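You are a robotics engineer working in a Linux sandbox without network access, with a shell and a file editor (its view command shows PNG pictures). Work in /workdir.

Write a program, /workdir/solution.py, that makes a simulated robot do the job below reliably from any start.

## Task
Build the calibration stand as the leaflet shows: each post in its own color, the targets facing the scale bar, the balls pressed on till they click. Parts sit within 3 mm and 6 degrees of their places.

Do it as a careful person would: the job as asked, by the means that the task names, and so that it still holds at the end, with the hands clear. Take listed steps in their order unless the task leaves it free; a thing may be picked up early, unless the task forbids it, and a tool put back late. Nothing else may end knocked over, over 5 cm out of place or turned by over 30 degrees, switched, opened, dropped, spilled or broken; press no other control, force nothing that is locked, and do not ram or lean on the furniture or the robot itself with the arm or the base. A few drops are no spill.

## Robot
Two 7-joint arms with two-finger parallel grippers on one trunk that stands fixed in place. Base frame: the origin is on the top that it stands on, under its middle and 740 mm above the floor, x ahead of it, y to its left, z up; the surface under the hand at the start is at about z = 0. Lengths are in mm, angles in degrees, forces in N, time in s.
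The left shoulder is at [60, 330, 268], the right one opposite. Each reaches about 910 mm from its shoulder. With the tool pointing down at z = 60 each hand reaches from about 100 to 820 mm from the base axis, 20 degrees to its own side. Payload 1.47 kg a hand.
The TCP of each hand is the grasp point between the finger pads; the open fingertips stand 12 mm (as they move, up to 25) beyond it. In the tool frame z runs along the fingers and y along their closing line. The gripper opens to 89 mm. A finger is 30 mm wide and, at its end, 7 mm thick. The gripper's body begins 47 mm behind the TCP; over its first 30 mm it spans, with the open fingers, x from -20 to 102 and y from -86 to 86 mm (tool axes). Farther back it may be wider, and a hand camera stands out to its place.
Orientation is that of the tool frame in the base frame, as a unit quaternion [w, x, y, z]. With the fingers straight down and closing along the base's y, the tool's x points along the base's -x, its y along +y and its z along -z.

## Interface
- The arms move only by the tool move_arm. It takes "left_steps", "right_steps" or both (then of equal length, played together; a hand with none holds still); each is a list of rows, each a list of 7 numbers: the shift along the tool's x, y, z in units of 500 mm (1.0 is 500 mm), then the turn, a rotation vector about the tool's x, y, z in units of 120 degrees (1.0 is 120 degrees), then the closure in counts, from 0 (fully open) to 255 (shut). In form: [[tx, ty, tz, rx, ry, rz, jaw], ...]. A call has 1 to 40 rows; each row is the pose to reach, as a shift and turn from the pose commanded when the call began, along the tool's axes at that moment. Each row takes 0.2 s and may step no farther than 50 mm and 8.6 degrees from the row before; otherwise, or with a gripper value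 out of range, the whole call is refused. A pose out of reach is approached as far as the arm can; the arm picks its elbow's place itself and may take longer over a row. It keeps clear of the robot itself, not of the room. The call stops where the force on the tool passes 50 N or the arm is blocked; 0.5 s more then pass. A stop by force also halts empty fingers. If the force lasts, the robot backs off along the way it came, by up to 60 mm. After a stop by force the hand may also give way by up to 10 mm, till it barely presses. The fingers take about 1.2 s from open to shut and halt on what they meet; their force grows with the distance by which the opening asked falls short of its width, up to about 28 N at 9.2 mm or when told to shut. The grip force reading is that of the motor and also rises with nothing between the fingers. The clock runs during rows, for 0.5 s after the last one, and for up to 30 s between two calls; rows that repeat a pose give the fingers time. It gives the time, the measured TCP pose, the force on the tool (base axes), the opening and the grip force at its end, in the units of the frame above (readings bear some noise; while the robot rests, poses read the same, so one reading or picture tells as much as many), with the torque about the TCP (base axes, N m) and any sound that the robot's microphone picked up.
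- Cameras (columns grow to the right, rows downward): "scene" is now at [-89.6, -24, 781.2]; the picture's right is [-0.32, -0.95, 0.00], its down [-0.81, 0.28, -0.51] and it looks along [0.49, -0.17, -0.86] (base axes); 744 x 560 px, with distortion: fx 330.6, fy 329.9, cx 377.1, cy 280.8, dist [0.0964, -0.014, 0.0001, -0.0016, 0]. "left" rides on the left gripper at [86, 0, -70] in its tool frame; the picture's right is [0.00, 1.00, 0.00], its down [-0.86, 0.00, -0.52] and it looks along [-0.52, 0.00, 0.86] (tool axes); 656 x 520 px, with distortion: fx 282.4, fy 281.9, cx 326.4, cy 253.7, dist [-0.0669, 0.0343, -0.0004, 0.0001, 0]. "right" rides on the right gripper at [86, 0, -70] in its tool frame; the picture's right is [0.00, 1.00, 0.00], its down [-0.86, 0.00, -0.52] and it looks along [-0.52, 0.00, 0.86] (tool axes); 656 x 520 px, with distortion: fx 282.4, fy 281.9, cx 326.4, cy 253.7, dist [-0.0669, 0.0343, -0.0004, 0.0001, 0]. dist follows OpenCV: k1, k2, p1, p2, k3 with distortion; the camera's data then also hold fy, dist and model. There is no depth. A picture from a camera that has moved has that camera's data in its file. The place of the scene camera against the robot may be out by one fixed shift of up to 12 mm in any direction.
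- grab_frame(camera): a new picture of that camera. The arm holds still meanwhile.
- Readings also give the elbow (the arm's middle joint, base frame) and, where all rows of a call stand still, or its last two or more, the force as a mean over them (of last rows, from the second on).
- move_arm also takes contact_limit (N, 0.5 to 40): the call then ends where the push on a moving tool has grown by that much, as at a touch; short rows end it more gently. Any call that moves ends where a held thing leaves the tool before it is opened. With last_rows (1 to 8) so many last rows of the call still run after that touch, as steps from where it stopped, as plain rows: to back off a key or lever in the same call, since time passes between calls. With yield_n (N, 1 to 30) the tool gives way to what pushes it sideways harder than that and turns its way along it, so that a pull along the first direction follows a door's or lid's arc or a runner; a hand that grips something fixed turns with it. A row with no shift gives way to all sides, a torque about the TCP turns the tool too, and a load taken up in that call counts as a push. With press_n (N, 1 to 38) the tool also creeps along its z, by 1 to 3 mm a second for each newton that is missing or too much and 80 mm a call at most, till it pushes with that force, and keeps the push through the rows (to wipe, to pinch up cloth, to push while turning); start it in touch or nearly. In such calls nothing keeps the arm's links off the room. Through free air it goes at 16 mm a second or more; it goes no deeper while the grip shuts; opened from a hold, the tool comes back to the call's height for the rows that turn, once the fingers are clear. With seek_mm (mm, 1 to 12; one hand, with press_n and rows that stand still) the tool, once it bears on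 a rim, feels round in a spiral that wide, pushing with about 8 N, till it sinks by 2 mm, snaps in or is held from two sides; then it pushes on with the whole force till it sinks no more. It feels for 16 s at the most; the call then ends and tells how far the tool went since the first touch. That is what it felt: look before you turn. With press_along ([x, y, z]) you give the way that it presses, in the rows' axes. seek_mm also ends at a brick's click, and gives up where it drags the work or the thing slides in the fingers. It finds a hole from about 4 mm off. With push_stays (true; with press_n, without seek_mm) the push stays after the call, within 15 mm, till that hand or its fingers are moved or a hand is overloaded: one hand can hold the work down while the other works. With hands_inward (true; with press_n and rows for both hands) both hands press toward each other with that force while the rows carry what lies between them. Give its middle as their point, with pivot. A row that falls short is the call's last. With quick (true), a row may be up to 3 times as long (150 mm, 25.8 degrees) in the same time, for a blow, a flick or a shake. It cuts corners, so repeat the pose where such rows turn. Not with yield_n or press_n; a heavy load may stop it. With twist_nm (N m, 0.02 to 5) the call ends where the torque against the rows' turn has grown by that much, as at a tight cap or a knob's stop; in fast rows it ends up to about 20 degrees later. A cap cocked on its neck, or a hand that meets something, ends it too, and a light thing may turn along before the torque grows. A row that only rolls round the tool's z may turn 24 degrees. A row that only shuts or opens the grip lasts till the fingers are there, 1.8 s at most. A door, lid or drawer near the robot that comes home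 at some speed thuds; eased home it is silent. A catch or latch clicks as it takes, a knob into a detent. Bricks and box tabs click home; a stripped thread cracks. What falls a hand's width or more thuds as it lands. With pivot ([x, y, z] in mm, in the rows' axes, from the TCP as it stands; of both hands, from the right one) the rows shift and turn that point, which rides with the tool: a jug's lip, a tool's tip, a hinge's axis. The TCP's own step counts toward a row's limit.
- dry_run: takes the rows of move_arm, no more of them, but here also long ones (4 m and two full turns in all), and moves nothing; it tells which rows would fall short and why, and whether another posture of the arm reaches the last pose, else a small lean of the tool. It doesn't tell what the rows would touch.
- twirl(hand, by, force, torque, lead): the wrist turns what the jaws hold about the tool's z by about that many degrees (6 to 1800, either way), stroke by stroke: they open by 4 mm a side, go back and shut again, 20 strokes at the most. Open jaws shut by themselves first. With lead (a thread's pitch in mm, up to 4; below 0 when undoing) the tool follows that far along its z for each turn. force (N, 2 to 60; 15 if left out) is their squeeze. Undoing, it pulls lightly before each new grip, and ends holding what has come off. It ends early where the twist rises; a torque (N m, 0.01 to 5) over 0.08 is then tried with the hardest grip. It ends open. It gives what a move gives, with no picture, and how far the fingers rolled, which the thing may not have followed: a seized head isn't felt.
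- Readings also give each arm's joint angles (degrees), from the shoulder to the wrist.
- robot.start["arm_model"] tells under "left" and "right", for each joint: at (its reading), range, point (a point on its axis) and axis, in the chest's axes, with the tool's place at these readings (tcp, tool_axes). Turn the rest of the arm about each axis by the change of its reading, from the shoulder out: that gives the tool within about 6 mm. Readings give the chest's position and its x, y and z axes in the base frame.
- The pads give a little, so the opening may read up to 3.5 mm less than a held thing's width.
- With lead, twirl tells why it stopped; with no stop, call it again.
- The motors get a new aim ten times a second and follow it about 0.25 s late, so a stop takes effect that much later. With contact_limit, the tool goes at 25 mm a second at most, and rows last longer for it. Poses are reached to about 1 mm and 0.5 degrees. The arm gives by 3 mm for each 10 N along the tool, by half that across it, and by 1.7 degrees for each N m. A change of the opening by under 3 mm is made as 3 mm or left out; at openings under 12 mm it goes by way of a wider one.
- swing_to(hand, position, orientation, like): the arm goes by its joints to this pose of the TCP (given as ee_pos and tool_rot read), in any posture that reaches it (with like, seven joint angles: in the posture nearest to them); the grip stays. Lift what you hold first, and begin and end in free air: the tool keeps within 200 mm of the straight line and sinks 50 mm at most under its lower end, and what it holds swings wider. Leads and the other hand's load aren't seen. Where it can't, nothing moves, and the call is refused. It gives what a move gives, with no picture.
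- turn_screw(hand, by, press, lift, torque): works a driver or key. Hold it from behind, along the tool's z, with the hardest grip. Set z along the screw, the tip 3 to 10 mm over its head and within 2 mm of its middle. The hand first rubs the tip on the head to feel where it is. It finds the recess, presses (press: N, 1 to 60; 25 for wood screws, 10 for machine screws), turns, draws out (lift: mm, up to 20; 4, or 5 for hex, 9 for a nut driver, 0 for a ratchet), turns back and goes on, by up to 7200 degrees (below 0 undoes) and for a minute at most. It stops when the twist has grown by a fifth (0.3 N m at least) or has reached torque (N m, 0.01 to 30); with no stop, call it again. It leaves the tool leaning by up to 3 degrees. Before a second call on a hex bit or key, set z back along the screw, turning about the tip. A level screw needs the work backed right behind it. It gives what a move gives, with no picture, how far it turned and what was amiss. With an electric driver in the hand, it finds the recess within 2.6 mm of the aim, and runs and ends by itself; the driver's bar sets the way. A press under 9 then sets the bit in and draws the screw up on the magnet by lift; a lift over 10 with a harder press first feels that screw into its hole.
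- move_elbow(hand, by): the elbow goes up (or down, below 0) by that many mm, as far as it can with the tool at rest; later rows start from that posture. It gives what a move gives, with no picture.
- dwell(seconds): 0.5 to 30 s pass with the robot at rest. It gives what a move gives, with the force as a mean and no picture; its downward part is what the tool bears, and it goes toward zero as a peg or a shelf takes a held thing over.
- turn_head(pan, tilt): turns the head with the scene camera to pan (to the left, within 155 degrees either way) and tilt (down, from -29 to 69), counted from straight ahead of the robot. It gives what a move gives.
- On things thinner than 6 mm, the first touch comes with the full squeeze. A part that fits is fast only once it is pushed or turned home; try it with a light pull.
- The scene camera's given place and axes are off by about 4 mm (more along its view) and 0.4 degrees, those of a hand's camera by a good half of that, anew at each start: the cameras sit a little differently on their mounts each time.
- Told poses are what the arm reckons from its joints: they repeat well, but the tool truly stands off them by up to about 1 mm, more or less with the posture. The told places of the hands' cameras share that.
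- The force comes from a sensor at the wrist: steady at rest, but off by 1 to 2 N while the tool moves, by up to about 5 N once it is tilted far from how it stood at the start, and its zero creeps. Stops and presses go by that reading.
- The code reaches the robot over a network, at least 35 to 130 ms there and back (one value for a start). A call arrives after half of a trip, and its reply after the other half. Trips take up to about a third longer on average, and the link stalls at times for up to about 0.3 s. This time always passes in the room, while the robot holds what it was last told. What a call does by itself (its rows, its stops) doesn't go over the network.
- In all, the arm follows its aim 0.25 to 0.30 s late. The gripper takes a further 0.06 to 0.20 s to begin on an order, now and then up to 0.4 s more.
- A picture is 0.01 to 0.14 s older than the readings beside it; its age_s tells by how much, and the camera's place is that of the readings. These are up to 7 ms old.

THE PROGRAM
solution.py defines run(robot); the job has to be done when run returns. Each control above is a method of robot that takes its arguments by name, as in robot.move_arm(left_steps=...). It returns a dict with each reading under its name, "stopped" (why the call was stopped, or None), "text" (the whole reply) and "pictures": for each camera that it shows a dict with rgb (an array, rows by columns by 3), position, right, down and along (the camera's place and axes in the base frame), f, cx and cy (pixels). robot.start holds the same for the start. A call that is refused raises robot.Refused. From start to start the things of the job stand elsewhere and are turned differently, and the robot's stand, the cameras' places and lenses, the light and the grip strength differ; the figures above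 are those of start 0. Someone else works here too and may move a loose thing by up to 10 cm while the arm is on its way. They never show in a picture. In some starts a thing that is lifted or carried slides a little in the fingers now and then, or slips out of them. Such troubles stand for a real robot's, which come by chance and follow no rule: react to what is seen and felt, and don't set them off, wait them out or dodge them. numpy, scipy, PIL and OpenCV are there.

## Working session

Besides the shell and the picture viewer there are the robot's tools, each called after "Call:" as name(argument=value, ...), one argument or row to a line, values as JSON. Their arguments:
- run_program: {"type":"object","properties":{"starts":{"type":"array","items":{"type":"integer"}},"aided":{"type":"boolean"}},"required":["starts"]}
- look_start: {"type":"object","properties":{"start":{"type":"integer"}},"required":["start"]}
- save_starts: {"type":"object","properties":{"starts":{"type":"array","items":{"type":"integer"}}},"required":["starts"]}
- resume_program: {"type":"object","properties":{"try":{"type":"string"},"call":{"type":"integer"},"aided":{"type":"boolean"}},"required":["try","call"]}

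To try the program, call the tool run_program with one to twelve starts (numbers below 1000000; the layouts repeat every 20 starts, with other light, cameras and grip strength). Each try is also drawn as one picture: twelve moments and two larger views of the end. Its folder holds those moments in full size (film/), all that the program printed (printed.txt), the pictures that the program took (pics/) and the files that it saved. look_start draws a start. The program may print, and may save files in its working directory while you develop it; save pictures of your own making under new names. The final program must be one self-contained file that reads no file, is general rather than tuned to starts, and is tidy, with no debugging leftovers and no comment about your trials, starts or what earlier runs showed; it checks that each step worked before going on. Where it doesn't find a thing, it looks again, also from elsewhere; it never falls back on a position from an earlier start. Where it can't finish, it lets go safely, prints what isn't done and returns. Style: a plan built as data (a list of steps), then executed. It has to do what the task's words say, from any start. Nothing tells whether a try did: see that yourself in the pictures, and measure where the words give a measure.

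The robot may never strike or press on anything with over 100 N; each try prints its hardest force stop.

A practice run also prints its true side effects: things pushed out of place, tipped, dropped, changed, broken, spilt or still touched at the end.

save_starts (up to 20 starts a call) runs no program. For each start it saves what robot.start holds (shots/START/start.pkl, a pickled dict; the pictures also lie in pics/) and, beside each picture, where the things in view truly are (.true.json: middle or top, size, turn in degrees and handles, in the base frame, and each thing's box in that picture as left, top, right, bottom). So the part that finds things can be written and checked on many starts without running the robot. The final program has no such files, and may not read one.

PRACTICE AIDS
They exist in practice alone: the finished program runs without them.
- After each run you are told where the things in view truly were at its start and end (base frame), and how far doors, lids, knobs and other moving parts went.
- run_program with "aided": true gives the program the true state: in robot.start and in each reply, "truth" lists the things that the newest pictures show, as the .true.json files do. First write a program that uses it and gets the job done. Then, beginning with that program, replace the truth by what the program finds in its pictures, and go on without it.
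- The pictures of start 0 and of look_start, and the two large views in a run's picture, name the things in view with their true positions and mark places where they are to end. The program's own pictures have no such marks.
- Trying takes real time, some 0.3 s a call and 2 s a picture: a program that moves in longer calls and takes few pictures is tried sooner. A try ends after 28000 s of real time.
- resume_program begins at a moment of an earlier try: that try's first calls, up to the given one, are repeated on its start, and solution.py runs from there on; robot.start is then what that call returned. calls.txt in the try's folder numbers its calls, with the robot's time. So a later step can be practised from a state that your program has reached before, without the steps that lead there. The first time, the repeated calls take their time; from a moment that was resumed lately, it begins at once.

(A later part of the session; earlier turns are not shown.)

```bash
cd /workdir && cat src/40_arm.py
```

```text
# ---------------------------------------------------------------- the arms

MAX_OPENING = 88.9
HEAD_POLE = [rod(0, 0, (0, 90), 52, 'black'), rod(0, 0, (90, 115), 78, 'black'),
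             rod(0, 0, (0, 760), 35, 'black').moved(Pose((0, 0, 110), spin(Y, -10)))]
# Capsules round the right arm's links, stretched upright, from its shoulder: link, two ends, radius.
LIMBS = [(0, (0, 0, -262), (0, 0, 0), 48), (0, (0, -15, 0), (0, 40, 0), 48),
         (1, (0, 85, 0), (0, 85, 130), 44), (1, (0, 85, 130), (0, 0, 130), 46),
         (2, (0, 0, 160), (0, 0, 220), 44), (2, (20, 0, 255), (52, 0, 293), 46),
         (3, (52, -35, 293), (52, -75, 293), 44), (3, (-15, -55, 310), (-25, 0, 420), 46),
         (4, (-25, 0, 460), (-25, 0, 510), 42), (4, (-25, -25, 545), (-25, -55, 635), 36),
         (5, (-25, 0, 635), (-101, 0, 635), 42), (5, (-101, 0, 675), (-101, 0, 730), 39)]
ARM_BASES = [rod(60, y, (0, 300), 67, 'white') for y in (-330, 330)]
SELF_GAP = 20.0
HOVER, CARRY_STRIDE = 65.0, 90.0


def fingertip(opening):
    """How far the fingertips stand beyond the TCP."""
    return np.sqrt(55.0 ** 2 - (opening / 2 - 9) ** 2) - 30.0


@functools.lru_cache(256)
def hand_beads(opening):
    """Spheres (x, y, z, radius) that cover the gripper and its camera, in the tool frame."""
    tip, half = fingertip(opening), opening / 2
    beads = [(3, y, -68, 24) for y in (-28, 0, 28)] + [(2, y, -100, 30) for y in (-22, 22)]
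    beads += [(0, y, -135, 37) for y in (-14, 14)] + [(91, 0, -77, 19), (65, 0, -100, 10), (45, 0, -115, 12)]
    for side in (-1, 1):
        for x, back in itertools.product((-14.5, -5, 5, 14.5), (1, 10, 20, 32)):
            beads += [(x, side * (half + y), tip - back, 1) for y in (1, 6.5 + 0.15 * back)]
        beads += [(x, side * (half + 10), tip - 44, 12) for x in (-5, 5)]
        beads += [(0, side * (half + 24), tip - 56, 12), (0, side * (half + 31), tip - 70, 12)]
    return np.array(beads, float)


def gap_to(solids, centres, radii):
    """Least gap between spheres and solids, over the last axis of the spheres; wide gaps are only told as wide."""
    cloud = centres.reshape(-1, 3).T
    low, high, reach = cloud.min(1), cloud.max(1), radii.max() + 65
    near = [s for s in solids if s.half.min() > 0.5
            and (np.abs(np.clip(s.pose.p, low, high) - s.pose.p) < np.abs(s.pose.R) @ s.half + reach).all()]
    return (distance_to(near, centres) - radii).min(-1)


def gap_between(a, a_radii, b, b_radii):
    squares = (a ** 2).sum(-1)[..., None] + (b ** 2).sum(-1)[..., None, :] - 2 * a @ np.swapaxes(b, -1, -2)
    return (np.sqrt(np.maximum(squares, 0)) - a_radii[:, None] - b_radii).min((-1, -2))


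class Chain:
    """Kinematics of one arm, from the model that the robot gives."""

    def __init__(self, model, chest):
        back, points, axes = Pose(chest), [], []
        for point, axis, at in zip(np.array(model['point']), model['axis'], model['at']):
            points.append(back(point))
            axes.append(np.round(back.R @ axis))
            back = back @ Pose(point, spin(axis, -at)) @ Pose(-point)
        self.points, self.axes = np.array(points), np.array(axes)
        self.tool = Pose(back(model['tcp']), np.round(back.R @ np.array(model['tool_axes']).T))
        self.low, self.high = np.array(model['range']).T
        self.shoulder = self.points[1]
        beads = [(link, *(self.shoulder + point * [1, self.axes[0, 2], 1]), radius) for link, a, b, radius in LIMBS
                 for point in np.linspace(a, b, 1 + int(np.ceil(norm(np.subtract(a, b)) / 45)))]
        beads = np.array(beads)
        self.links, self.centres, self.radii = beads[:, 0].astype(int), beads[:, 1:4], beads[:, 4]

    def forward(self, postures):
        """For each posture: the centres of the links' spheres, the TCP and the tool's axes."""
        q = np.atleast_2d(postures)
        turn, shift = np.tile(EYE, (len(q), 1, 1)), np.zeros((len(q), 3))
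        centres = np.zeros((len(q), len(self.links), 3))
        for i, (point, axis) in enumerate(zip(self.points, self.axes)):
            step = spin(axis, q[:, i])
            shift = shift + np.einsum('nij,nj->ni', turn, point - step @ point)
            turn = turn @ step
            centres[:, self.links == i] = self.centres[self.links == i] @ turn.transpose(0, 2, 1) + shift[:, None]
        return centres, turn @ self.tool.p + shift, turn @ self.tool.R

    def pose(self, posture):
        _, p, R = self.forward(posture)
        return Pose(p[0], R[0])

    def postures(self, pose, step=3.0):
        """All postures that reach a pose, in closed form for each angle of the last joint."""
        P, A = self.points, self.axes
        q7 = np.arange(self.low[6] + 1, self.high[6], step)
        hand = pose @ self.tool.inverse()
        link6 = hand.R @ spin(A[6], -q7)
        reach = hand(P[6]) + link6 @ (P[5] - P[6]) - self.shoulder
        upper, fore = P[3] - P[1], P[5] - P[3]
        bend = ((reach ** 2).sum(1) - upper @ upper - fore @ fore) / (2 * norm(upper) * norm(fore))
        keep = np.abs(bend) < 1
        if not keep.any():
            return np.zeros((0, 7))
        q7, link6, u = q7[keep], link6[keep], unit(reach[keep])
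        q4 = np.degrees(np.arccos(bend[keep]) + np.arctan2(upper[0], upper[2]) - np.arctan2(fore[0], fore[2]))
        elbow = spin(Y, q4)
        u0 = unit(upper + elbow @ fore)
        v0 = np.cross(Y, u0)
        lean = (link6[:, :, 1] * u).sum(1)
        across = link6[:, :, 1] - lean[:, None] * u
        cosine = -lean * (elbow[:, :, 2] * u0).sum(1) / ((elbow[:, :, 2] * v0).sum(1) * (norm(across) + 1e-9))
        sine, found = np.sqrt(np.clip(1 - cosine ** 2, 0, 1)), []
        for side, s in itertools.product((1, -1), (1, -1)):
            v = cosine[:, None] * unit(across) + side * sine[:, None] * np.cross(u, unit(across))
            link3 = np.stack([u, v, np.cross(u, v)], 2) @ np.stack([u0, v0, np.cross(u0, v0)], 1)
            wrist = (link3 @ elbow).transpose(0, 2, 1) @ link6
            q1 = np.arctan2(s * link3[:, 1, 2], s * link3[:, 0, 2]) * A[0, 2]
            q2 = s * np.arccos(np.clip(link3[:, 2, 2], -1, 1))
            q3 = np.arctan2(s * link3[:, 2, 1], -s * link3[:, 2, 0]) * A[2, 2]
            q5 = np.arctan2(-wrist[:, 0, 1], wrist[:, 1, 1]) * A[4, 2]
            q6 = np.arctan2(-wrist[:, 2, 0], wrist[:, 2, 2])
            found.append(np.c_[np.degrees(np.c_[q1, q2, q3]), q4, np.degrees(np.c_[q5, q6]), q7][np.abs(cosine) < 1])
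        q = np.vstack(found)
        return q[self.slack(q) > 3]

    def slack(self, q):
        return np.minimum(q - self.low, self.high - q).min(-1)

    def strain(self, q):
        """Small for postures with the elbow up and the wrist not flipped, away from singular ones and joints' ends."""
        return ((q[:, 2] / 70) ** 2 + (q[:, 4] / 80) ** 2 + (np.maximum(0, 22 - self.slack(q)) / 9) ** 2
                + (np.clip(20 - q[:, 5], 0, 35) / 10) ** 2 + (np.maximum(0, 50 - q[:, 3]) / 12) ** 2)


class Arm:
    """One arm: its readings, where it can go, and its moves."""

    def __init__(self, robot, side, world):
        self.robot, self.side, self.world, self.other = robot, side, world, None
        self.chain = Chain(robot.start['arm_model'][side], np.array(robot.start['chest position']))
        self.camera_error, self.rest, self.refused, self.clicked = np.zeros(6), None, [], False
        self.jaw, self.load, self.grip, self.held_opening = 0, None, None, 0.0
        self.random = np.random.default_rng(0)
        self.read(robot.start)
        camera = robot.start['pictures'][side]
        axes = Rotation.from_matrix(np.array([camera['right'], camera['down'], camera['along']]).T).as_matrix()
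        self.mount = self.pose.inverse() @ Pose(camera['position'], axes)

    def read(self, reply):
        w, *xyz = reply[self.side + '_tool_rot']
        self.pose = Pose(reply[self.side + '_ee_pos'], Rotation.from_quat([*xyz, w]).as_matrix())
        self.posture = np.array(reply[self.side + '_joint angles'])
        self.force = np.array(reply[self.side + '_force'])
        self.opening = reply[self.side + '_opening']
        if self.load:
            self.load.pose = self.pose @ self.grip
        return reply

    # -- clearance

    def beads(self, opening=None):
        """Spheres round the hand and what it holds, in the tool frame."""
        beads = hand_beads(self.opening if opening is None else opening)
        return np.vstack([beads, np.column_stack(self.load.spheres(self.grip))]) if self.load else beads

    def body(self, posture=None):
        """Centres and radii of spheres round the whole arm, by default as it stands."""
        beads = self.beads()
        beads = beads[beads[:, 3] > 3]
        centres, p, R = (a[0] for a in self.chain.forward(self.posture if posture is None else posture))
        return np.vstack([centres, beads[:, :3] @ R.T + p]), np.r_[self.chain.radii, beads[:, 3]]

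    def gaps(self, postures, beads, room, other):
        """For each posture: the gap from the links to the room, and from the robot to itself."""
        links, radii = self.chain.links, self.chain.radii
        centres, p, R = self.chain.forward(postures)
        bulk = beads[(beads[:, 3] > 3) | (np.arange(len(beads)) % 5 == 0)]
        moving = np.concatenate([centres[:, links >= 1], bulk[:, :3] @ R.transpose(0, 2, 1) + p[:, None]], 1)
        sizes, order = np.r_[radii[links >= 1], bulk[:, 3]], np.r_[links[links >= 1], np.full(len(bulk), 7)]
        own = [gap_between(moving, sizes, *other) - 18, gap_to(HEAD_POLE, moving, sizes) + 10,
               gap_to(ARM_BASES, moving[:, order >= 4], sizes[order >= 4])]
        for far, near, allowance in ((4, 1, 0), (5, 2, 0), (7, 4, 10)):
            own.append(allowance + gap_between(moving[:, order >= far], sizes[order >= far],
                                               centres[:, links <= near], radii[links <= near]))
        return gap_to(room, centres[:, links >= 2], radii[links >= 2]), np.min(own, 0)

    def hand_gaps(self, postures, beads, room):
        _, p, R = self.chain.forward(postures)
        return gap_to(room, beads[:, :3] @ R.transpose(0, 2, 1) + p[:, None], beads[:, 3])

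    def reach(self, poses, beads=None, room=None):
        """The best posture for the first of some nearby poses that leads on to the others, and its cost.

        The other arm is taken to be at its resting place.
        """
        beads = self.beads() if beads is None else beads
        room = self.world.room(self.load) if room is None else room
        first, last, other = None, None, self.other.body(self.other.rest)
        for pose in poses:
            q = self.chain.postures(pose)
            if last is not None and len(q):
                apart = np.abs(last[:, None] - q).max(-1)
                near = apart.min(1) < 40
                q, first, cost = q[apart.argmin(1)[near]], first[near], cost[near]
            if not len(q):
                return None, np.inf
            if last is None:
                first = q = q[np.argsort(self.chain.strain(q))[:60]]
                cost = np.abs(q - self.posture).max(1) / 500
            limbs, own = self.gaps(q, beads, room, other)
            cost = cost + (self.chain.strain(q) + (np.maximum(0, 45 - own) / 12) ** 2
                           + (np.maximum(0, 60 - limbs) / 20) ** 2) / len(poses)
            clear = (limbs > 25) & (own > SELF_GAP)
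            if not clear.any():
                return None, np.inf
            first, last, cost = first[clear], q[clear], cost[clear]
        return first[cost.argmin()], cost.min()

    # -- routes through free air

    def sweep_is_clear(self, a, b, beads, room):
        """Whether the arm may go straight, by its joints, from one posture to another."""
        shares = np.linspace(0, 1, 6 + int(np.abs(b - a).max() / 4))
        q = a + shares[:, None] * (b - a)
        if any(np.abs(q[1:] - posture).max(1).min() < 4 for posture in self.refused):
            return False
        p = self.chain.forward(q)[1]
        if norm(p - p[0] - shares[:, None] * (p[-1] - p[0])).max() > 150 or p[:, 2].min() < p[[0, -1], 2].min() - 30:
            return False
        gone = np.minimum(shares, 1 - shares) * norm(p[-1] - p[0])
        limbs, own = self.gaps(q, beads, room, self.other.body())
        for gap, wanted, gain in ((limbs, 35, 0), (self.hand_gaps(q, beads, room), 35, 0.1), (own, SELF_GAP + 4, 0)):
            if (gap < np.minimum(wanted, gap[[0, -1]].min() - 2 + gain * gone)).any():
                return False
        return True

    def lifted(self, posture, height):
        q = self.chain.postures(self.chain.pose(posture).shifted(height * Z))
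        return [q[np.abs(q - posture).sum(1).argmin()]] if len(q) else []

    def route(self, goal, roam):
        """Postures to pass on the way to the goal: straight, over the top, or by way of random high postures."""
        beads, room = self.beads(), self.world.room(self.load)
        nodes = [self.posture, goal]
        for end, height in itertools.product(nodes[:2], (35, 70, 120, 180, 260)):
            nodes += self.lifted(end, height)
        if roam:
            ends = np.array(nodes)[self.random.integers(len(nodes), size=(2, 10 * roam))]
            q = ends[0] + self.random.random(ends[0].shape) * (ends[1] - ends[0]) + self.random.normal(0, 20, ends[0].shape)
            limbs, own = self.gaps(q, beads, room, self.other.body())
            free = (self.chain.forward(q)[1][:, 2] > 180) & (self.chain.slack(q) > 8) & (np.minimum(limbs, own) > 40)
            nodes += list(q[free & (self.hand_gaps(q, beads, room) > 40)][:roam])
        q = np.array(nodes)
        p = self.chain.forward(q)[1]
        costs, checked = np.abs(q[:, None] - q).max(-1) + 50 + norm(p[:, None] - p) / (2 if self.load else 10), set()
        for _ in range(1000):
            before = dijkstra(costs, indices=0, return_predecessors=True)[1]
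            if before[1] < 0:
                break
            path = [1]
            while path[0]:
                path.insert(0, before[path[0]])
            for edge in zip(path, path[1:]):
                if edge not in checked and not self.sweep_is_clear(q[edge[0]], q[edge[1]], beads, room):
                    costs[edge] = costs[edge[::-1]] = np.inf
                    break
                checked.add(edge)
            else:
                return q[path[1:]]
        return []

    def follow(self, posture):
        """Swings to a posture by a clear route; with a load it goes in short, gentle swings."""
        self.refused = []
        for roam in (0, 30, 30, 90, 90):
            try:
                for stop in self.route(posture, roam):
                    length = norm(self.chain.pose(stop).p - self.pose.p)
                    for q in np.linspace(self.posture, stop, 2 + int(length / CARRY_STRIDE if self.load else 0))[1:]:
                        self.swing(q)
            except self.robot.Refused:
                continue
            if np.abs(self.posture - posture).max() < 1 or norm(self.pose.step_to(self.chain.pose(posture))) < 3:
                return self.settle(self.robot.dwell(seconds=0.5))
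        raise Trouble(f'the {self.side} arm has no clear way')

    def swing(self, posture):
        """Goes to a posture by the joints; where that is refused, a short way is gone straight."""
        pose = self.chain.pose(posture)
        *xyz, w = Rotation.from_matrix(pose.R).as_quat().tolist()
        try:
            reply = self.settle(self.robot.swing_to(hand=self.side, position=pose.p.tolist(),
                                                    orientation=[w, *xyz], like=posture.tolist()))
        except self.robot.Refused:
            near = norm(pose.p - self.pose.p) < 190 and np.abs(posture - self.posture).max() < 45
            if not (near and self.can_slide(pose)):
                self.refused.append((self.posture + posture) / 2)
                raise
            reply = self.slide(pose, contact_limit=15)
        if reply['stopped']:
            raise Trouble(f'the {self.side} arm was stopped on its way')

    def travel(self, posture):
        if posture is None:
            raise Trouble(f'the {self.side} arm cannot get there')
        self.other.park()
        self.follow(posture)

    def park(self):
        """Takes the hand high and out to its own side."""
        if self.rest is None:
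            side = np.sign(self.chain.shoulder[1])
            self.rest = min((self.reach([Pose((100, 700 * side, 400), pointing(yaw * side))])
                             for yaw in (-90, -135, 180, -45)), key=lambda option: option[1])[0]
            if self.rest is None:
                raise Trouble(f'the {self.side} arm has no place to wait')
        if norm(self.pose.p - self.chain.pose(self.rest).p) > 10:
            self.follow(self.rest)

    # -- straight moves

    def rows(self, poses, stride):
        """Rows for move_arm that lead through some poses and rest at the last."""
        rows, here = [], np.zeros(6)
        for pose in poses:
            way = self.pose.step_to(pose) - here
            count = int(np.ceil(max(norm(way[:3]) / stride, norm(way[3:]) / 5, 1)))
            rows += [here + way * k / count for k in range(1, count + 1)]
            here = here + way
        if len(rows) > 38:
            return self.rows(poses, 1.3 * stride)
        return [[*(row / np.repeat([500, 120], 3)).tolist(), self.jaw] for row in rows + [here] * 2]

    def play(self, rows, **options):
        return self.settle(self.robot.move_arm(**{self.side + '_steps': rows}, **options))

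    def can_slide(self, goal):
        return 'short' not in self.robot.dry_run(**{self.side + '_steps': self.rows([goal], 40)})['text']

    def slide(self, goal, stride=20.0, via=(), **options):
        """Moves the tool straight to a pose and lets it settle."""
        return self.play(self.rows([*via, goal], stride), **options)

    def back_off(self):
        """Opens the empty fingers a little and draws them up and back."""
        self.set_opening(self.opening + 10)
        self.slide(self.pose.shifted(HOVER * unit(Z - self.pose.R[:, 2])), 15, contact_limit=15)

    def stay(self, count, **options):
        return self.play([[0.0] * 6 + [self.jaw]] * count, **options)

    def push(self, force, count, **options):
        """Presses straight down."""
        return self.stay(count, press_n=force, press_along=(-self.pose.R[2]).tolist(), **options)

    def set_opening(self, opening):
        jaw = int(np.clip(round(255 * (1 - opening / MAX_OPENING)), 0, 255))
        if jaw != self.jaw:
            self.jaw = jaw
            self.stay(3)

    def settle(self, reply):
        """Takes in a move's readings and sounds, and notices when the load is no longer held as it was."""
        self.read(reply)
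        self.clicked |= 'snap' in reply['text'] or 'click' in reply['text']
        part = self.load
        if part and (self.opening < 1.5 or 'left the tool' in (reply['stopped'] or '')):
            self.load, part.pose = None, self.world.settled(part, part.pose)
            raise part.lose(f'the {part.name} slipped out of the fingers')
        if part and self.opening < self.held_opening - 4:
            self.held_opening = self.opening
            raise Trouble(f'the {part.name} has turned in the fingers')
        return reply

    def picture(self):
        return View(self.robot.grab_frame(camera=self.side)['pictures'][self.side], self)


def nearest_first(arms, point):
    return sorted(arms, key=lambda arm: norm(arm.chain.shoulder - point))
```

```bash
cd /workdir && cat src/60_grasp.py src/65_look.py dev/spy.py
```

```text
# ---------------------------------------------------------------- choosing how to carry a part

PITCHES = (0, -12, 12, -24, 24, -35, 35, -45, 45, -56, 56)
EASY_CARRY, STEEPEST, SHOVE = 5.0, 60.0, 50.0


def holds(part):
    """Where a part can be held: the point, the closing axis (None if round), the width, the bite and a cost."""
    if part.kind == 'bar':
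        return [((x, 0, 6), axis, width, 12, abs(x) / 25) for x in (0, -20, 20, -40, 40, -60, 60, -76, 76)
                for axis, width in ((Y, 24), (Z, 12))]
    if part.kind == 'target':
        across = [((0, 0, z), Y, 49.2, 14, abs(z - 52) / 3) for z in (52, 62, 40, 28)] + [((0, 0, 4), Y, 29.6, 8, 10)]
        faces = [((0, y, z), X, 6, 12, 6) for y, z in ((-16, 58), (16, 58), (-16, 30), (16, 30), (0, 8))]
        return across + [((0, 0, 52), X, 6, 14, 3), ((0, 0, 33.9), Z, 67.8, 12, 8)] + faces
    if part.kind == 'post':
        neck = 2 * part.core[2]
        ends = [((0, 0, z), None, 14, 10, 7) for z in (2, neck - 2)]
        return [((0, 0, z), None, 14, 18, (neck - 18 - z) / 25) for z in np.arange(neck - 18, 10, -20)] + ends
    return [((0, 0, 0), None, 38, 13, 0)]


def closing_lines(part, axis):
    """Directions along which the fingers can close on a part, each with a cost."""
    if axis is not None:
        line = part.pose.R @ axis
        return [(line, 0), (-line, 0)] if abs(line[2]) < 0.75 else []
    axis, compass = part.pose.R[:, 2], np.arange(0, 360, 15)
    if abs(axis[2]) > 0.95:
        return [(line, 0) for line in unit(np.cross(axis, spin(Z, compass) @ X))]
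    level = unit(np.cross(axis, Z))
    if part.kind == 'post':
        return [(spin(axis, roll) @ level * side, abs(roll) / 5) for roll in (0, -20, 20, -40, 40) for side in (-1, 1)]
    return [(line, 8 * abs(line @ axis) ** 0.5) for line in spin(Z, compass) @ level]


def lean_cost(degrees):
    return abs(degrees) / 20 + (degrees / 40) ** 2


def blindness(part, R):
    """The cost of tool axes from which the hand's camera would miss a target's face or a ball's collar."""
    if part.kind == 'ball':
        return 8 * (angle(R @ (X - Z), part.pose.R[:, 2]) < 28)
    return 2 * (part.kind == 'target' and R[:, 0] @ part.pose.R[:, 0] > 0)


@dataclass(eq=False)
class Grasp:
    """A pose of the tool and the way up from it; point is where the part is pinched, in the tool's frame."""
    tool: Pose
    rise: np.ndarray
    point: np.ndarray
    width: float
    opening: float
    cost: float

    def fits(self, solids):
        """Whether the hand has room round a part, on its way in and when shut."""
        wide, shut = hand_beads(self.opening), hand_beads(self.width + 3)
        way = self.tool(wide[:, :3]) + np.array([0, 0.15, 0.3])[:, None, None] * self.rise
        return min(gap_to(solids, way, wide[:, 3]).min(), gap_to(solids, self.tool(shut[:, :3]), shut[:, 3])) > 0.5


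def grasps(part, world):
    """Tool poses that close on a part from above, with the fingertips just clear of what it lies on."""
    for point, axis, width, bite, cost in holds(part):
        at, tip = part.pose(point), fingertip(width)
        floor = world.floor_under(at)
        for (line, toll), pitch in itertools.product(closing_lines(part, axis), PITCHES):
            down = unit(line[2] * line - Z)
            R = np.c_[np.cross(line, down), line, down] @ spin(Y, -pitch)
            corner = np.array([15.5 * np.clip(pitch / 12, -1, 1), 0, tip])
            inward = np.array([0, 0, tip - bite]) - corner
            deepest = min((at[2] - floor - 1.7 - abs(line[2]) * (width / 2 + 11)) / (R @ inward)[2], 1)
            if deepest * (R @ inward)[2] < 1:
                continue
            deep, shallow = corner + deepest * inward, corner + 0.25 * inward
            manners = [(Z, 8, deep, 0), (Z, 4, deep, 1)]
            manners += [(-R[:, 2], 5, deep, 1)] * bool(angle(R[:, 2], -Z) > 18)
            manners += [(Z, 4, corner + 0.5 * inward, 3)] * bool(deepest > 0.6)
            manners += [(-R[:, 2], 6, shallow * [-1, 1, 1], 6)] * bool(abs(pitch) > 30 and at[2] - floor > 30)
            for way, play, contact, price in manners:
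                yield Grasp(Pose(at - R @ contact, R), HOVER * way, contact, width, width + 2 * play,
                            cost + toll + price + lean_cost(pitch) + blindness(part, R))


def crowding(tool, rise, beads, room):
    """The cost of how near the hand comes to things on its way down to a pose."""
    centres = tool(beads[:, :3]) + np.array([0, 0.2, 0.45, 0.7, 1])[:, None, None] * rise
    near = [s for s in room if s.half.min() > 0.5 and s.distance(tool.p) < 260]
    gaps = np.array([(s.distance(centres) - beads[:, 3]).min() for s in near])
    if gaps.min() < 0.8 or gap_to(HEAD_POLE, centres, beads[:, 3]).min() < 10:
        return np.inf
    return (np.maximum(0, 7 - gaps) ** 2).sum() / 12


@dataclass
class Carry:
    arm: Arm
    part: Thing
    grasp: Grasp
    goal: Pose
    cost: float


class Planner:
    """Chooses carries in the world as it stands now; tool poses near the shunned ones have failed before."""

    def __init__(self, world, arms, shunned=()):
        self.world, self.arms, self.shunned = world, arms, shunned
        self.crowded, self.strained = {}, {}

    def cost_at(self, arm, part, tool, opening, rise):
        """The cost of coming down to a pose; with no arm, only that of the crowding there."""
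        key = (part, opening, *np.round(rise), *np.round(tool.p), *np.round(tool.R.ravel(), 2))
        if key not in self.crowded:
            self.crowded[key] = crowding(tool, rise, hand_beads(opening), self.world.room(part))
        if arm and self.crowded[key] < np.inf and (arm, key) not in self.strained:
            self.strained[arm, key] = arm.reach([tool.shifted(rise), tool], hand_beads(opening),
                                                self.world.room(part))[1]
        return self.crowded[key] + self.strained.get((arm, key), 0)

    def options(self, part):
        return [grasp for grasp in grasps(part, self.world)
                if all(norm(tool.step_to(grasp.tool)) > 12 for tool in self.shunned)]

    def carry_by(self, arm, part, options, goals, lift):
        """The cheapest way for an arm to bring a part, by one of some grasps, lift mm above one of some goals."""
        pairs, axes, solids = [], np.array([goal.R for goal in goals]), part.solids()
        for grasp in options:
            grip = part.pose.inverse() @ grasp.tool
            leans = angle(axes @ grip.R[:, 2], -Z)
            pairs += [(grasp.cost + lean_cost(leans[i]), grasp, grip, goals[i]) for i in np.flatnonzero(leans < STEEPEST)]
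        best, taking, effort = None, {}, len(self.strained)
        for cost, grasp, grip, goal in sorted(pairs, key=lambda pair: pair[0]):
            bound = best.cost if best else np.inf
            if cost > 0.75 * bound - 0.3 or len(self.strained) - effort > (200 if best else 900):
                break
            if grasp not in taking:
                taking[grasp] = 0 if arm.load else (self.cost_at(arm, part, grasp.tool, grasp.opening, grasp.rise)
                                                    if grasp.fits(solids) else np.inf)
            cost += taking[grasp]
            if cost < bound:
                cost += self.cost_at(arm, part, goal @ grip, grasp.opening, lift * Z)
            if cost < bound:
                best = Carry(arm, part, grasp, goal, cost)
        return best

    def carry(self, parts, goals, lift):
        """A good carry of one of some parts to one of some goals, by either arm, or None."""
        best = None
        for part in parts:
            options = self.options(part)
            for arm in nearest_first(self.arms, (2 * part.middle + goals[0].p) / 3):
                carry = self.carry_by(arm, part, options, goals, lift)
                if carry and (not best or carry.cost < best.cost):
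                    best = carry
                if best and best.cost < EASY_CARRY:
                    return best
        return best

    def regrasp(self, step, part):
        """A carry that lays a part down so that it can be taken on to its seat."""
        for goals in self.world.lay_downs(part):
            for _ in range(4):
                carry = goals and self.carry([part], goals, HOVER)
                if not carry:
                    break
                was, part.pose = part.pose, carry.goal
                onward = self.carry([part], step.goals(self.world.plate), step.lift)
                part.pose = was
                if onward:
                    return carry
                goals = [goal for goal in goals if norm(goal.step_to(carry.goal)[3:]) > 35]
        return None

    def removal(self, part):
        """A carry that takes a part, as it lies, to a free spot; the fingers may keep it a little off the table."""
        carries = (self.carry([part], self.world.drop_offs(part, height), HOVER) for height in (0, 6, 14))
        return next(filter(None, carries), None)

    def clearing(self, part):
        """A carry that moves a loose neighbour out of a part's way."""
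        neighbours = [other for other in self.world.parts if other is not part and not other.seated]
        gaps = {other: distance_to(other.solids(), part.middle + 40 * Z) for other in neighbours}
        carries = (self.removal(other) for other in sorted(neighbours, key=gaps.get) if gaps[other] < 110)
        return next(filter(None, carries), None)

    def shove(self, part):
        """An arm, and the poses between which its shut fingertips push a part toward more room; or None."""
        hand, solids, others = hand_beads(0), part.solids(), self.world.solids(part) + HEAD_POLE + ARM_BASES
        centres, radii = part.spheres()
        options = []
        for yaw, aside in itertools.product(range(0, 360, 20), (0, -15, 15)):
            frame = flat(*part.middle[:2], 0, yaw) @ flat(0, aside)
            way, local = frame.R[:, 0], frame.local(centres)
            gaps = gap_to(others, centres + Z + np.multiply.outer((0, 8, 20, 35, SHOVE), way)[:, None], radii)
            inside = np.abs(local[:, 1]) < 7 + radii
            if gaps.min() < min(gaps[0], 0) - 1 or not inside.any():
                continue
            x, _, z = (local - np.outer(radii, X))[inside][(local[:, 0] - radii - local[:, 2] / 4)[inside].argmin()]
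            room = min(distance_to(others, part.middle + SHOVE * way), 60)
            for turn, pitch, drop in itertools.product((90, -90, 0, 180), (0, -15, 15, -30, 30), (8, 4, 1.5)):
                R = pointing(turn, pitch)
                tips = hand[hand[:, 2] > fingertip(0) - 12, :3] @ R.T
                tool = frame @ Pose((x - 4 - tips[:, 0].max(), -tips[:, 1].mean(), z - drop - tips[:, 2].min()), R)
                options.append((lean_cost(pitch) + (abs(aside) - drop) / 4 - room / 5, tool, way))
        for _, tool, way in sorted(options, key=lambda option: option[0]):
            path = [tool.shifted(share * SHOVE * way) for share in (0, 0.25, 0.5, 0.75, 1)]
            if (all(norm(other.step_to(tool)) > 12 for other in self.shunned)
                    and crowding(tool, HOVER * Z, hand, solids + [FLOOR]) < np.inf
                    and all(self.cost_at(None, part, pose, 0, HOVER * Z) < np.inf for pose in path)):
                for arm in nearest_first(self.arms, part.middle):
                    if arm.reach([tool.shifted(HOVER * Z), tool, path[-1]], hand)[0] is not None:
                        return arm, tool, path[-1]
        return None


# ---------------------------------------------------------------- looking about

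# Places of the right hand (x, y, z, yaw) from which its half of the table is seen; the left hand mirrors them.
SURVEY = [(330, -430, 400, -70), (330, -130, 400, 0), (430, -150, 420, 180), (430, -480, 420, 180)]
LOW_ZONE = box((-2000, 2000), (-2000, 2000), (0, 60), 'wood')


class Scout:
    """Takes the hands' cameras round the table and keeps the world up to date."""

    def __init__(self, world, arms):
        self.world, self.arms = world, arms
        self.views, self.ready = [], False

    def look_from(self, arm, posture):
        arm.travel(posture)
        arm.set_opening(MAX_OPENING)
        self.views.append(arm.picture())
        return self.views[-1]

    def survey(self, turn=0):
        """Pictures of the whole table."""
        views = []
        for arm, (x, y, z, yaw) in itertools.product(self.arms, SURVEY):
            side = -np.sign(arm.chain.shoulder[1])
            posture = arm.reach([Pose((x, side * y, z), pointing(side * yaw + turn))], hand_beads(MAX_OPENING))[0]
            if posture is not None:
                views.append(self.look_from(arm, posture))
        return views

    def look_at(self, point, distance, arms, earlier=()):
        """A picture of a point from a side that differs from those of earlier views, or None."""
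        beads, room, solids = hand_beads(MAX_OPENING), self.world.room() + [LOW_ZONE], self.world.solids() + HEAD_POLE
        solids = [s for s in solids if s.distance(point) > 25]
        for farther, arm in itertools.product((1, 1.35), arms):
            options = []
            for yaw, pitch in itertools.product(range(0, 360, 30), (15, 0, 28, -12)):
                R = pointing(yaw, pitch)
                way = R @ spin(Y, -22) @ Z
                eye = point - farther * distance * way
                pose = Pose(eye - R @ arm.mount.p, R)
                novelty = min([angle(way, point - view.pose.p) for view in earlier] + [45])
                if (novelty < 15 or gap_to(room, pose(beads[:, :3]), beads[:, 3]) < 25
                        or cast(solids, eye, way[None])[1][0] < farther * distance - 10):
                    continue
                posture, cost = arm.reach([pose], beads)
                if posture is not None:
                    options.append((cost + abs(pitch - 15) / 12 - novelty / 6 + self.world.random.random(), posture))
            if options:
                return self.look_from(arm, min(options, key=lambda option: option[0])[1])
        return None

    def look_round(self, point, distances, arms=None):
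        views = []
        for distance in distances:
            views += filter(None, [self.look_at(point, distance, arms or nearest_first(self.arms, point), views)])
        return views

    def calibrate(self, arm):
        """Works out how the hand's camera really sits, from views of the plate."""
        plate = self.world.plate
        views = self.look_round(plate.middle, (300, 220, 220, 260), [arm])
        views += best_views([view for view in self.views if view.arm is arm and view not in views], plate.middle, 2)
        match = fit(plate, views, self.world.solids(plate), (5, 5, 0.01, 0.01, 0.01, 3), (8, 5, 3, 2, 1, 1),
                    calibrate=True)
        note('calibrate', arm.side, len(views), match, arm.camera_error)
        if match.share < 0.5:
            arm.camera_error = np.zeros(6)
            raise Trouble('the plate is not where it seemed to be')
        plate.pose = match.pose

    def get_bearings(self):
        """Finds the table and the fixtures, calibrates both cameras, and finds the parts."""
        world = self.world
        for arm in self.arms:
            arm.slide(arm.pose.shifted(max(0, 340 - arm.pose.p[2]) * Z), 40, contact_limit=15)
        self.views = []
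        for turn in (0, 40, -40):
            self.survey(turn)
            world.table = find_table(self.views)
            world.find(world.fixtures, self.views)
            if not (world.plate.lost or world.leaflet.lost or world.rack.lost):
                break
        if world.plate.lost:
            raise Trouble('the plate is nowhere to be seen')
        if not (world.leaflet.lost or world.rack.lost):
            world.unseen = [box((-60, 60), (-90, 90), (0, 150), 'wood').moved(world.rack.pose)]
        for arm in self.arms[::-1]:
            self.calibrate(arm)
        for thing in world.fixtures:
            views = [] if thing.lost or thing is world.plate else best_views(self.views, thing.middle)
            if views:
                thing.pose = fit(thing, views, world.solids(thing), LEVEL).pose
        world.find(world.parts, self.views)
        world.face_rack()
        for part in world.parts:
            if not part.lost:
                self.inspect(part)
        world.face_rack()
        world.unseen, self.ready = [], True

    def inspect(self, thing):
        """Has a close look at a thing from two sides; tells whether it is really there."""
        point = thing.middle
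        close = [view for view in best_views(self.views, point, 4) if norm(view.pose.p - point) < 300]
        for _ in range(2):
            if max([angle(a.pose.p - point, b.pose.p - point) for a in close for b in close] + [0]) < 35:
                close += filter(None, [self.look_at(point, 200, nearest_first(self.arms, point), close)])
        views = close if len(close) > 1 else best_views(self.views, point)
        return self.world.find([thing], views, point, max(40, 0.7 * thing.shape[0].half.max()))

    def leads(self, thing):
        """Hints at a lost thing: first from round where it was last seen, then from all over the table."""
        world = self.world
        last = thing.pose or (thing.kind in ('post', 'target') and world.rack.pose)
        if last:
            point = np.r_[last(thing.core)[:2], 20]
            yield world.leads(thing, self.look_round(point, (300, 300)), point, 260)
        for turn in (0, 40, -40):
            views = self.survey(turn)
            yield world.leads(thing, self.views[-2 * len(views):])

    def search(self, thing):
        """Finds a thing again, by a close look at each of the likeliest places."""
        last = thing.pose
        for poses in self.leads(thing):
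            tried = []
            for pose in poses:
                if len(tried) < 2 and all(norm(pose(thing.core) - point) > 40 for point in tried):
                    thing.pose = pose
                    tried.append(thing.middle)
                    if self.inspect(thing):
                        return
            thing.pose = last
        raise Trouble(f'the {thing.name} is nowhere to be seen')


import pickle,time,builtins,traceback,re
np.set_printoptions(precision=2,suppress=True,linewidth=200)
def show(a):
    if isinstance(a,Pose): return f'{a.p.round(1)} z{a.R[:,2]} yaw{heading(a.R[:,0]):.1f}'
    if isinstance(a,Match): return f'{show(a.pose)} seen {a.seen} share {a.share:.2f}'
    if isinstance(a,Thing): return f'{a.name}'
    if isinstance(a,View): return f'#{a.number}'
    return str(a)
def note(*a):
    with open('log.txt','a') as f:
        extra=''
        if a[0]=='sight': extra=f'  moved {(a[3].pose(a[1].core)-a[1].middle).round(1)} {turn_of(a[3].pose.R@a[1].pose.R.T).round(1)}'
        builtins.print(*[show(x) for x in a],extra,file=f)
def pose_t(p): return None if p is None else (p.p,p.R)
_picture=Arm.picture
def picture(self):
    v=_picture(self); v.number=self.robot.n
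    d={k:x for k,x in v.__dict__.items() if k not in('fingers','tones')}; d['arm']=self.side; d['told']=pose_t(v.told); d['tool']=pose_t(v.tool); d['mount']=1
    d['jpg']=cv2.imencode('.png',d.pop('rgb'))[1]
    d['robot_range']=cv2.imencode('.png',np.clip(np.nan_to_num(v.robot_range.astype(np.float32)/4,posinf=255),0,255).astype(np.uint8))[1]; d['error']=self.camera_error.copy()
    d['world']=[(pose_t(t.pose),t.lost,t.seated and PLAN.index(t.seated)) for t in self.world.things]; d['load']=self.load and self.world.things.index(self.load); d['truth']=self.robot.truth
    d['table']=(self.world.table.pose.p,self.world.table.half); d['postures']=(self.posture,self.other.posture)
    note(f' [{v.number}] picture',self.side)
    if self.load and self.robot.truth:
        T=self.robot.truth; T=T['things'] if isinstance(T,dict) else T
        t=min(T,key=lambda t:norm(np.array(t['centre'])-self.load.middle)+1000*(self.load.name.split()[-1] not in t['name']))
        note('   held truly',t['name'],self.pose.local(t['centre']),'tilt',t.get('tilt'),'yaw',t['yaw'])
    pickle.dump(d,open(f'view{v.number:03d}.pkl','wb')); return v
Arm.picture=picture
_find=World.find; FINDS=[]
def find(self,things,views,around=None,radius=0.0):
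    rec=dict(things=[self.things.index(t) for t in things],views=[v.number for v in views],around=around,radius=radius,errors={v.arm.side:v.arm.camera_error.copy() for v in views},
             world=[(pose_t(t.pose),t.lost,t.seated and PLAN.index(t.seated)) for t in self.things],table=(self.table.pose.p,self.table.half))
    note(f'find {len(FINDS)}',things[0].name,rec['views'],around,radius); r=_find(self,things,views,around,radius)
    rec['result']=[None if t.lost else pose_t(t.pose) for t in things]; FINDS.append(rec); pickle.dump(FINDS,open('finds.pkl','wb')); return r
World.find=find
class Spy:
    def __init__(s,r): s.r=r; s.start=r.start; s.Refused=r.Refused; s.last=r.start; s.n=0; s.truth=r.start.get('truth'); s.seen={}
    def __getattr__(s,n):
        def f(**k):
            s.n+=1
            try: o=getattr(s.r,n)(**k)
            except s.r.Refused as e: note('REFUSED',n,e); raise
            h=k.get('hand') or ('left' if 'left_steps' in k else 'right' if 'right_steps' in k else None)
            opts={a:b for a,b in k.items() if a in('contact_limit','press_n','seek_mm','yield_n')}
            if h and 'time' in o and n!='dry_run':
                rest=[l for l in o['text'].split('\n') if not re.match(r'(time|left|right|chest|head|stopped)',l)]
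                note(f' [{s.n}] t{o["time"]:.0f}',n[:5],h[0],opts or '',o[h+'_ee_pos'],'F',o[h+'_force'],'op',o[h+'_opening'],
                     ('off%.0f'%np.abs(np.array(o[h+'_joint angles'])-k['like']).max()) if 'like' in k else '',*(['STOP:',re.sub(r'stopped in|\(.*hand\)|; the commanded.*','',o['stopped'])[:150]] if o['stopped'] else []),' | '.join(rest)[:300])
            elif 'heard' in o.get('text',''): note(f' [{s.n}]',n,[l for l in o['text'].split('\n') if 'heard' in l])
            if n=='dry_run' and 'short' in o['text']: note(' dry',o['text'][:300])
            if o.get('truth'): s.truth=o['truth']
            if 'time' in o: s.last=o
            return o
        return f
_run=run
def run(robot):
    t=time.time(); spy=Spy(robot)
    try: _run(spy)
    except Exception: note(traceback.format_exc()); print(traceback.format_exc()[-600:])
```

```bash
cd /workdir && cat dev/lib.py dev/ov.py dev/plate_test.py dev/lg.sh dev/sum.py; ls runs | tail -40; df -h /workdir | tail -1
```

```text
import sys,glob,pickle,json,time,types
for f in sorted(glob.glob('/workdir/src/*.py')): exec(compile(open(f).read(),f,'exec'))
np.set_printoptions(precision=2,suppress=True,linewidth=170)
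CAMERA_MOUNT = Pose((86, 0, -70), spin(Y, -31.1) @ spin(Z, 90))
class FakeArm:
    def __init__(s,side): s.side=side; s.camera_error=np.zeros(6); s.calibrated=False
def load_views(path,arms=None):
    arms=arms or {s:FakeArm(s) for s in ('left','right')}; out=[]
    for d in pickle.load(open(path,'rb')):
        v=View.__new__(View); v.__dict__.update(d); v.arm=arms[d['arm']]; v.told=Pose(*d['told']); v.tool=Pose(*d['tool']); v.told=v.tool@CAMERA_MOUNT if 'mount' not in d else v.told
        v.rgb=d['rgb'].astype(np.float32); v.fingers=finger_solids(v.opening); v.robot_range=np.where(v.hidden,0,np.inf).astype(np.float32); out.append(v)
    return out
def bgr(v,mask=False):
    im=np.clip((v.rgb*v.gain)[...,::-1],0,255).astype(np.uint8).copy()
    if mask:
        m=np.isfinite(v.robot_range)
        cs,_=cv2.findContours(m.astype(np.uint8),cv2.RETR_LIST,cv2.CHAIN_APPROX_NONE); cv2.drawContours(im,cs,-1,(255,0,255),1)
    return im
def grid(ims,n):
    h=max(i.shape[0] for i in ims); w=max(i.shape[1] for i in ims)
    ims=[np.pad(i,((0,h-i.shape[0]),(0,w-i.shape[1]),(0,0))) for i in ims]
    while len(ims)%n: ims.append(np.zeros_like(ims[0]))
    return np.vstack([np.hstack(ims[i:i+n]) for i in range(0,len(ims),n)])
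def old_view(run,name,arms):
    o=pickle.load(open(f'/workdir/runs/{run}/{name}.pkl','rb')); side,p=list(o['pictures'].items())[0]
    v=View.__new__(View); v.arm=arms[side]
    U,_,Vt=np.linalg.svd(np.array([p['right'],p['down'],p['along']]).T); v.told=Pose(p['position'],U@Vt)
    v.focal=np.array([p['f'],p['fy']]); v.centre=np.array([p['cx'],p['cy']]); v.lens=np.array(p['dist'],float); v.rgb=p['rgb'].astype(np.float32)
    v.tool=v.told@CAMERA_MOUNT.inverse(); v.opening=88.9; v.fingers=finger_solids(88.9)
    v.hidden=np.zeros(v.rgb.shape[:2],bool); v.hidden[440:]=True; v.hidden[370:,:200]=True; v.hidden[370:,450:]=True; v.balance(); v.o=o
    return v
def overlay(v,own,others=(),s=2,pad=12,reach=1.5,size=None):
    f=find_edges(v,own,list(others),reach)
    if f is None: return np.zeros((10,10,3),np.uint8)
    P,n,off,plain=f; uv=v.pixels(P)
    allp=v.pixels(np.vstack([q.outline(v.pose.p,3)[0] for q in own]))
    lo=np.clip(allp.min(0).astype(int)-pad,0,[600,480]); hi=np.clip(allp.max(0).astype(int)+pad,lo+10,[656,520])
    if size: s=size/max(hi-lo)
    im=cv2.resize((255*np.clip((v.rgb*v.gain)[lo[1]:hi[1],lo[0]:hi[0],::-1]/255,0,1)**.75).astype(np.uint8),None,fx=s,fy=s,interpolation=cv2.INTER_CUBIC)
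    for a,o,p in zip(((uv-lo+.5)*s-.5).round().astype(int),off,plain):
        cv2.circle(im,tuple(int(b) for b in a),1,(0,255,0) if abs(o)<1.2 and p>.15 else (0,0,255),-1)
    return im
def truth(start):
    out=[]
    for f in glob.glob(f'/workdir/shots/{start%20}/pics/*.true.json'):
        for t in json.load(open(f))['things']:
            if not any(t['name']==o['name'] and t['centre']==o['centre'] for o in out): out.append(t)
    return out
def rundir(run): return glob.glob(f'/workdir/runs/*{run}')[0]
def run_view(run,n,arms=None):
    d=pickle.load(open(f'{rundir(run)}/view{n:03d}.pkl','rb')); v=View.__new__(View); v.__dict__.update(d)
    v.arm=arms[d['arm']] if arms else FakeArm(d['arm'])
    if not arms: v.arm.camera_error=d['error']
    v.told=Pose(*d['told']); v.tool=Pose(*d['tool']); v.rgb=cv2.imdecode(d['jpg'],-1); v.gain=np.float32(d['gain']); v.fingers=finger_solids(v.opening)
    r=cv2.imdecode(d['robot_range'],-1); v.robot_range=np.where(r==255,np.inf,r*4.).astype(np.float16)
    w=World(); w.table=Solid('box',Pose(d['table'][0]),d['table'][1],'wood')
    for t,(p,lost,seated) in zip(w.things,d['world']): t.pose=p and Pose(*p); t.lost=lost or not p; t.seated=None if seated is None else PLAN[seated]
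    w.unseen=[]; v.w=w; v.load=None if d['load'] is None else w.things[d['load']]
    return v
def numbers(run): return sorted(int(f[-7:-4]) for f in glob.glob(f'{rundir(run)}/view*.pkl'))
def show(a):
    if isinstance(a,Pose): return f'{a.p.round(1)} z{a.R[:,2]} yaw{heading(a.R[:,0]):.1f}'
    if isinstance(a,Match): return f'{show(a.pose)} seen {a.seen} share {a.share:.2f}'
    if isinstance(a,Thing): return f'{a.name}'
    return str(a)
VERBOSE=False
def note(*a):
    if VERBOSE: print(*[show(x) for x in a])
def true_pose(t):
    c=np.array(t['centre'],float); n=t['name']
    if 'plate' in n: return 'plate',flat(c[0],c[1])
    if n=='leaflet': return n,flat(c[0],c[1],0,t['yaw']+90)@flat(-97,0)
    if n=='scale bar': return n,flat(c[0],c[1],c[2]-6,t['yaw'])
    if 'post' in n: return n,flat(c[0],c[1],t['foot_top_z'][0])
    if 'target' in n: return 'target',flat(c[0],c[1],t['foot_top_z'][0],t['yaw']+90)
    if 'ball' in n: return 'ball',flat(c[0],c[1],c[2]+5)
def replay(run,k):
    rec=pickle.load(open(f'{rundir(run)}/finds.pkl','rb'))[k]; arms={s:FakeArm(s) for s in('left','right')}
    for s,e in rec['errors'].items(): arms[s].camera_error=e
    V=[run_view(run,n,arms) for n in rec['views']]; w=World(); w.table=Solid('box',Pose(rec['table'][0]),rec['table'][1],'wood')
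    for t,(p,lost,seated) in zip(w.things,rec['world']): t.pose=p and Pose(*p); t.lost=lost; t.seated=None if seated is None else PLAN[seated]
    return w,[w.things[i] for i in rec['things']],V,rec
exec(open('/workdir/dev/lib.py').read())
# usage: ov.py run n:index ...   (index into world.things; 0 leaflet 1 plate 2 rack 3 strip 4 case 5 lens 6 bar 7-9 balls 10 red 11 yellow 12 blue 13,14 targets; L = load; A = whole picture)
run=sys.argv[1]; ims=[]; size=480
for a in sys.argv[2:]:
    n,i=a.split(':'); v=run_view(run,int(n))
    if i=='A':
        im=bgr(v,False)
        for t in v.w.things:
            if t.pose and not t.lost:
                f=find_edges(v,t.solids(),v.w.solids(t),1.5)
                if f:
                    for u,o,p in zip(v.pixels(f[0]).round().astype(int),f[2],f[3]): cv2.circle(im,tuple(map(int,u)),0,(0,255,0) if abs(o)<1.2 and p>.15 else (0,0,255),-1)
    elif i=='R': im=bgr(v,False)
    else:
        t=v.load if i=='L' else v.w.things[int(i)]
        m=fit(t,[v],v.w.solids(t),(1,1,1,1,1,1),(3,2,1))
        im=overlay(v,t.solids(m.pose),v.w.solids(t),size=size,pad=20)
    cv2.putText(im,a,(4,14),0,.5,(255,255,0),1); ims.append(im)
cv2.imwrite('/workdir/v/a.png',grid(ims,3 if ims[0].shape[1]>600 else 4))
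exec(open('/workdir/dev/lib.py').read())
import re
old=plate_shape(); new=plate_shape()
new[0]=box((-69.7, 69.7), (-114.7, 114.7), (4, PLATE_TOP), 'black',False); new.append(box((-69.7, 69.7), (-114.7, 114.7), (PLATE_TOP,PLATE_TOP+.05), 'black'))
sp=(3,3,.3,.05,.05,.7); rng=np.random.default_rng(0); out={0:[],1:[]}
for d in sorted(glob.glob('runs/01[25]_*')):
    run=d.split('/')[-1]; st=int(run.split('start')[1])
    if run in('015_start52','015_start46','015_start37'): continue
    T=[true_pose(t)[1] for t in truth(st) if 'plate' in t['name']][0]
    ns=[int(re.search(r'#(\d+)',l).group(1)) for l in open(d+'/log.txt') if l.startswith('sight plate')][:-1]
    res={0:[],1:[]}
    for n in ns[:24]:
        v=run_view(run,n); P=v.w.plate; S=v.w.solids(P); start=T.shifted((*rng.normal(0,.7,2),0))
        for k,shape in enumerate((old,new)):
            P.shape=shape; m=fit(P,[v],S,sp,(4,2.5,1.5,1),start)
            res[k].append((*(m.pose.p-T.p)[:2],heading(m.pose.R[:,0]),m.share,m.seen))
    for k in res:
        a=np.array(res[k]); out[k].append(a); print(run if not k else ' '*len(run),'mean',a.mean(0),'sd',a.std(0)[:3],'max',np.abs(a).max(0)[:3],'minshare',a[:,3].min().round(2),a[:,4].min())
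for k in out: a=np.vstack(out[k]); print(k,np.sqrt((a**2).mean(0)))
#!/bin/bash
# lg.sh run pattern before after
grep -v "^truth0\|^\[{\|^{" /workdir/runs/$1/log.txt | grep -v dwell | grep -B${3:-10} -A${4:-3} -- "$2" | cut -c1-${5:-210}
import sys,glob,re
exec(open('/workdir/dev/lib.py').read())
# usage: sum.py NNN  -> initial finds against truth, troubles, odd insertions
for d in sorted(glob.glob(f'/workdir/runs/{sys.argv[1]}_*')):
    st=int(d.split('start')[1]); L=open(d+'/log.txt').read().split('\n'); out=[]
    n=int([re.search(r'\[(\d+)\] picture',l) for l in L[[i for i,l in enumerate(L) if l.startswith(('carry','detour','END'))][0]:] if 'picture' in l][0].group(1)) if any(l.startswith('carry') for l in L) else None
    if n:
        w=run_view(d.split('/')[-1],n).w; T=[true_pose(t) for t in truth(st) if true_pose(t)]
        for th in w.things:
            c=[p for nm,p in T if nm==th.name]
            if th.lost: out.append(th.name+' LOST')
            elif c and th.kind in RESTS:
                p=min(c,key=lambda p:norm(p.p-th.pose.p)); e=norm(p.p-th.pose.p); a=angle(p.R[:,2],th.pose.R[:,2])
                if 2.5<e<40 or (a>3 and e<40): out.append(f'{th.name} {e:.1f}/{a:.0f}')
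    ins=[float(re.findall(r'-?[\d.]+',l.split(']')[0])[2]) for l in L if l.startswith('insert')]
    low=[l.split('#')[0][6:]+re.search(r'#\d+',l).group(0)+' '+re.search(r'share (\S+)',l).group(1) for l in L if l.startswith('sight') and float(re.search(r'share (\S+)',l).group(1))<.6]
    print(st,'init',out,'ins',np.round(ins,1).tolist(),'low',low,'thud',sum('thud' in l for l in L),'refused',sum('REFUSED' in l for l in L),[l for l in L if l.startswith('END')][0][4:])
015_start37
015_start46
015_start49
015_start52
015_start53
015_start57
015_start61
015_start63
016_start46
016_start48
016_start52
016_start66
016_start69
016_start72
016_start73
016_start77
017_start47
017_start50
017_start51
017_start54
017_start55
017_start56
017_start58
017_start59
017_start60
017_start62
017_start64
017_start65
018_start50
018_start54
018_start55
018_start56
018_start60
018_start62
018_start64
018_start67
018_start68
018_start70
018_start71
018_start74
/dev/vda        252G  6.9G   75G   9% /
```

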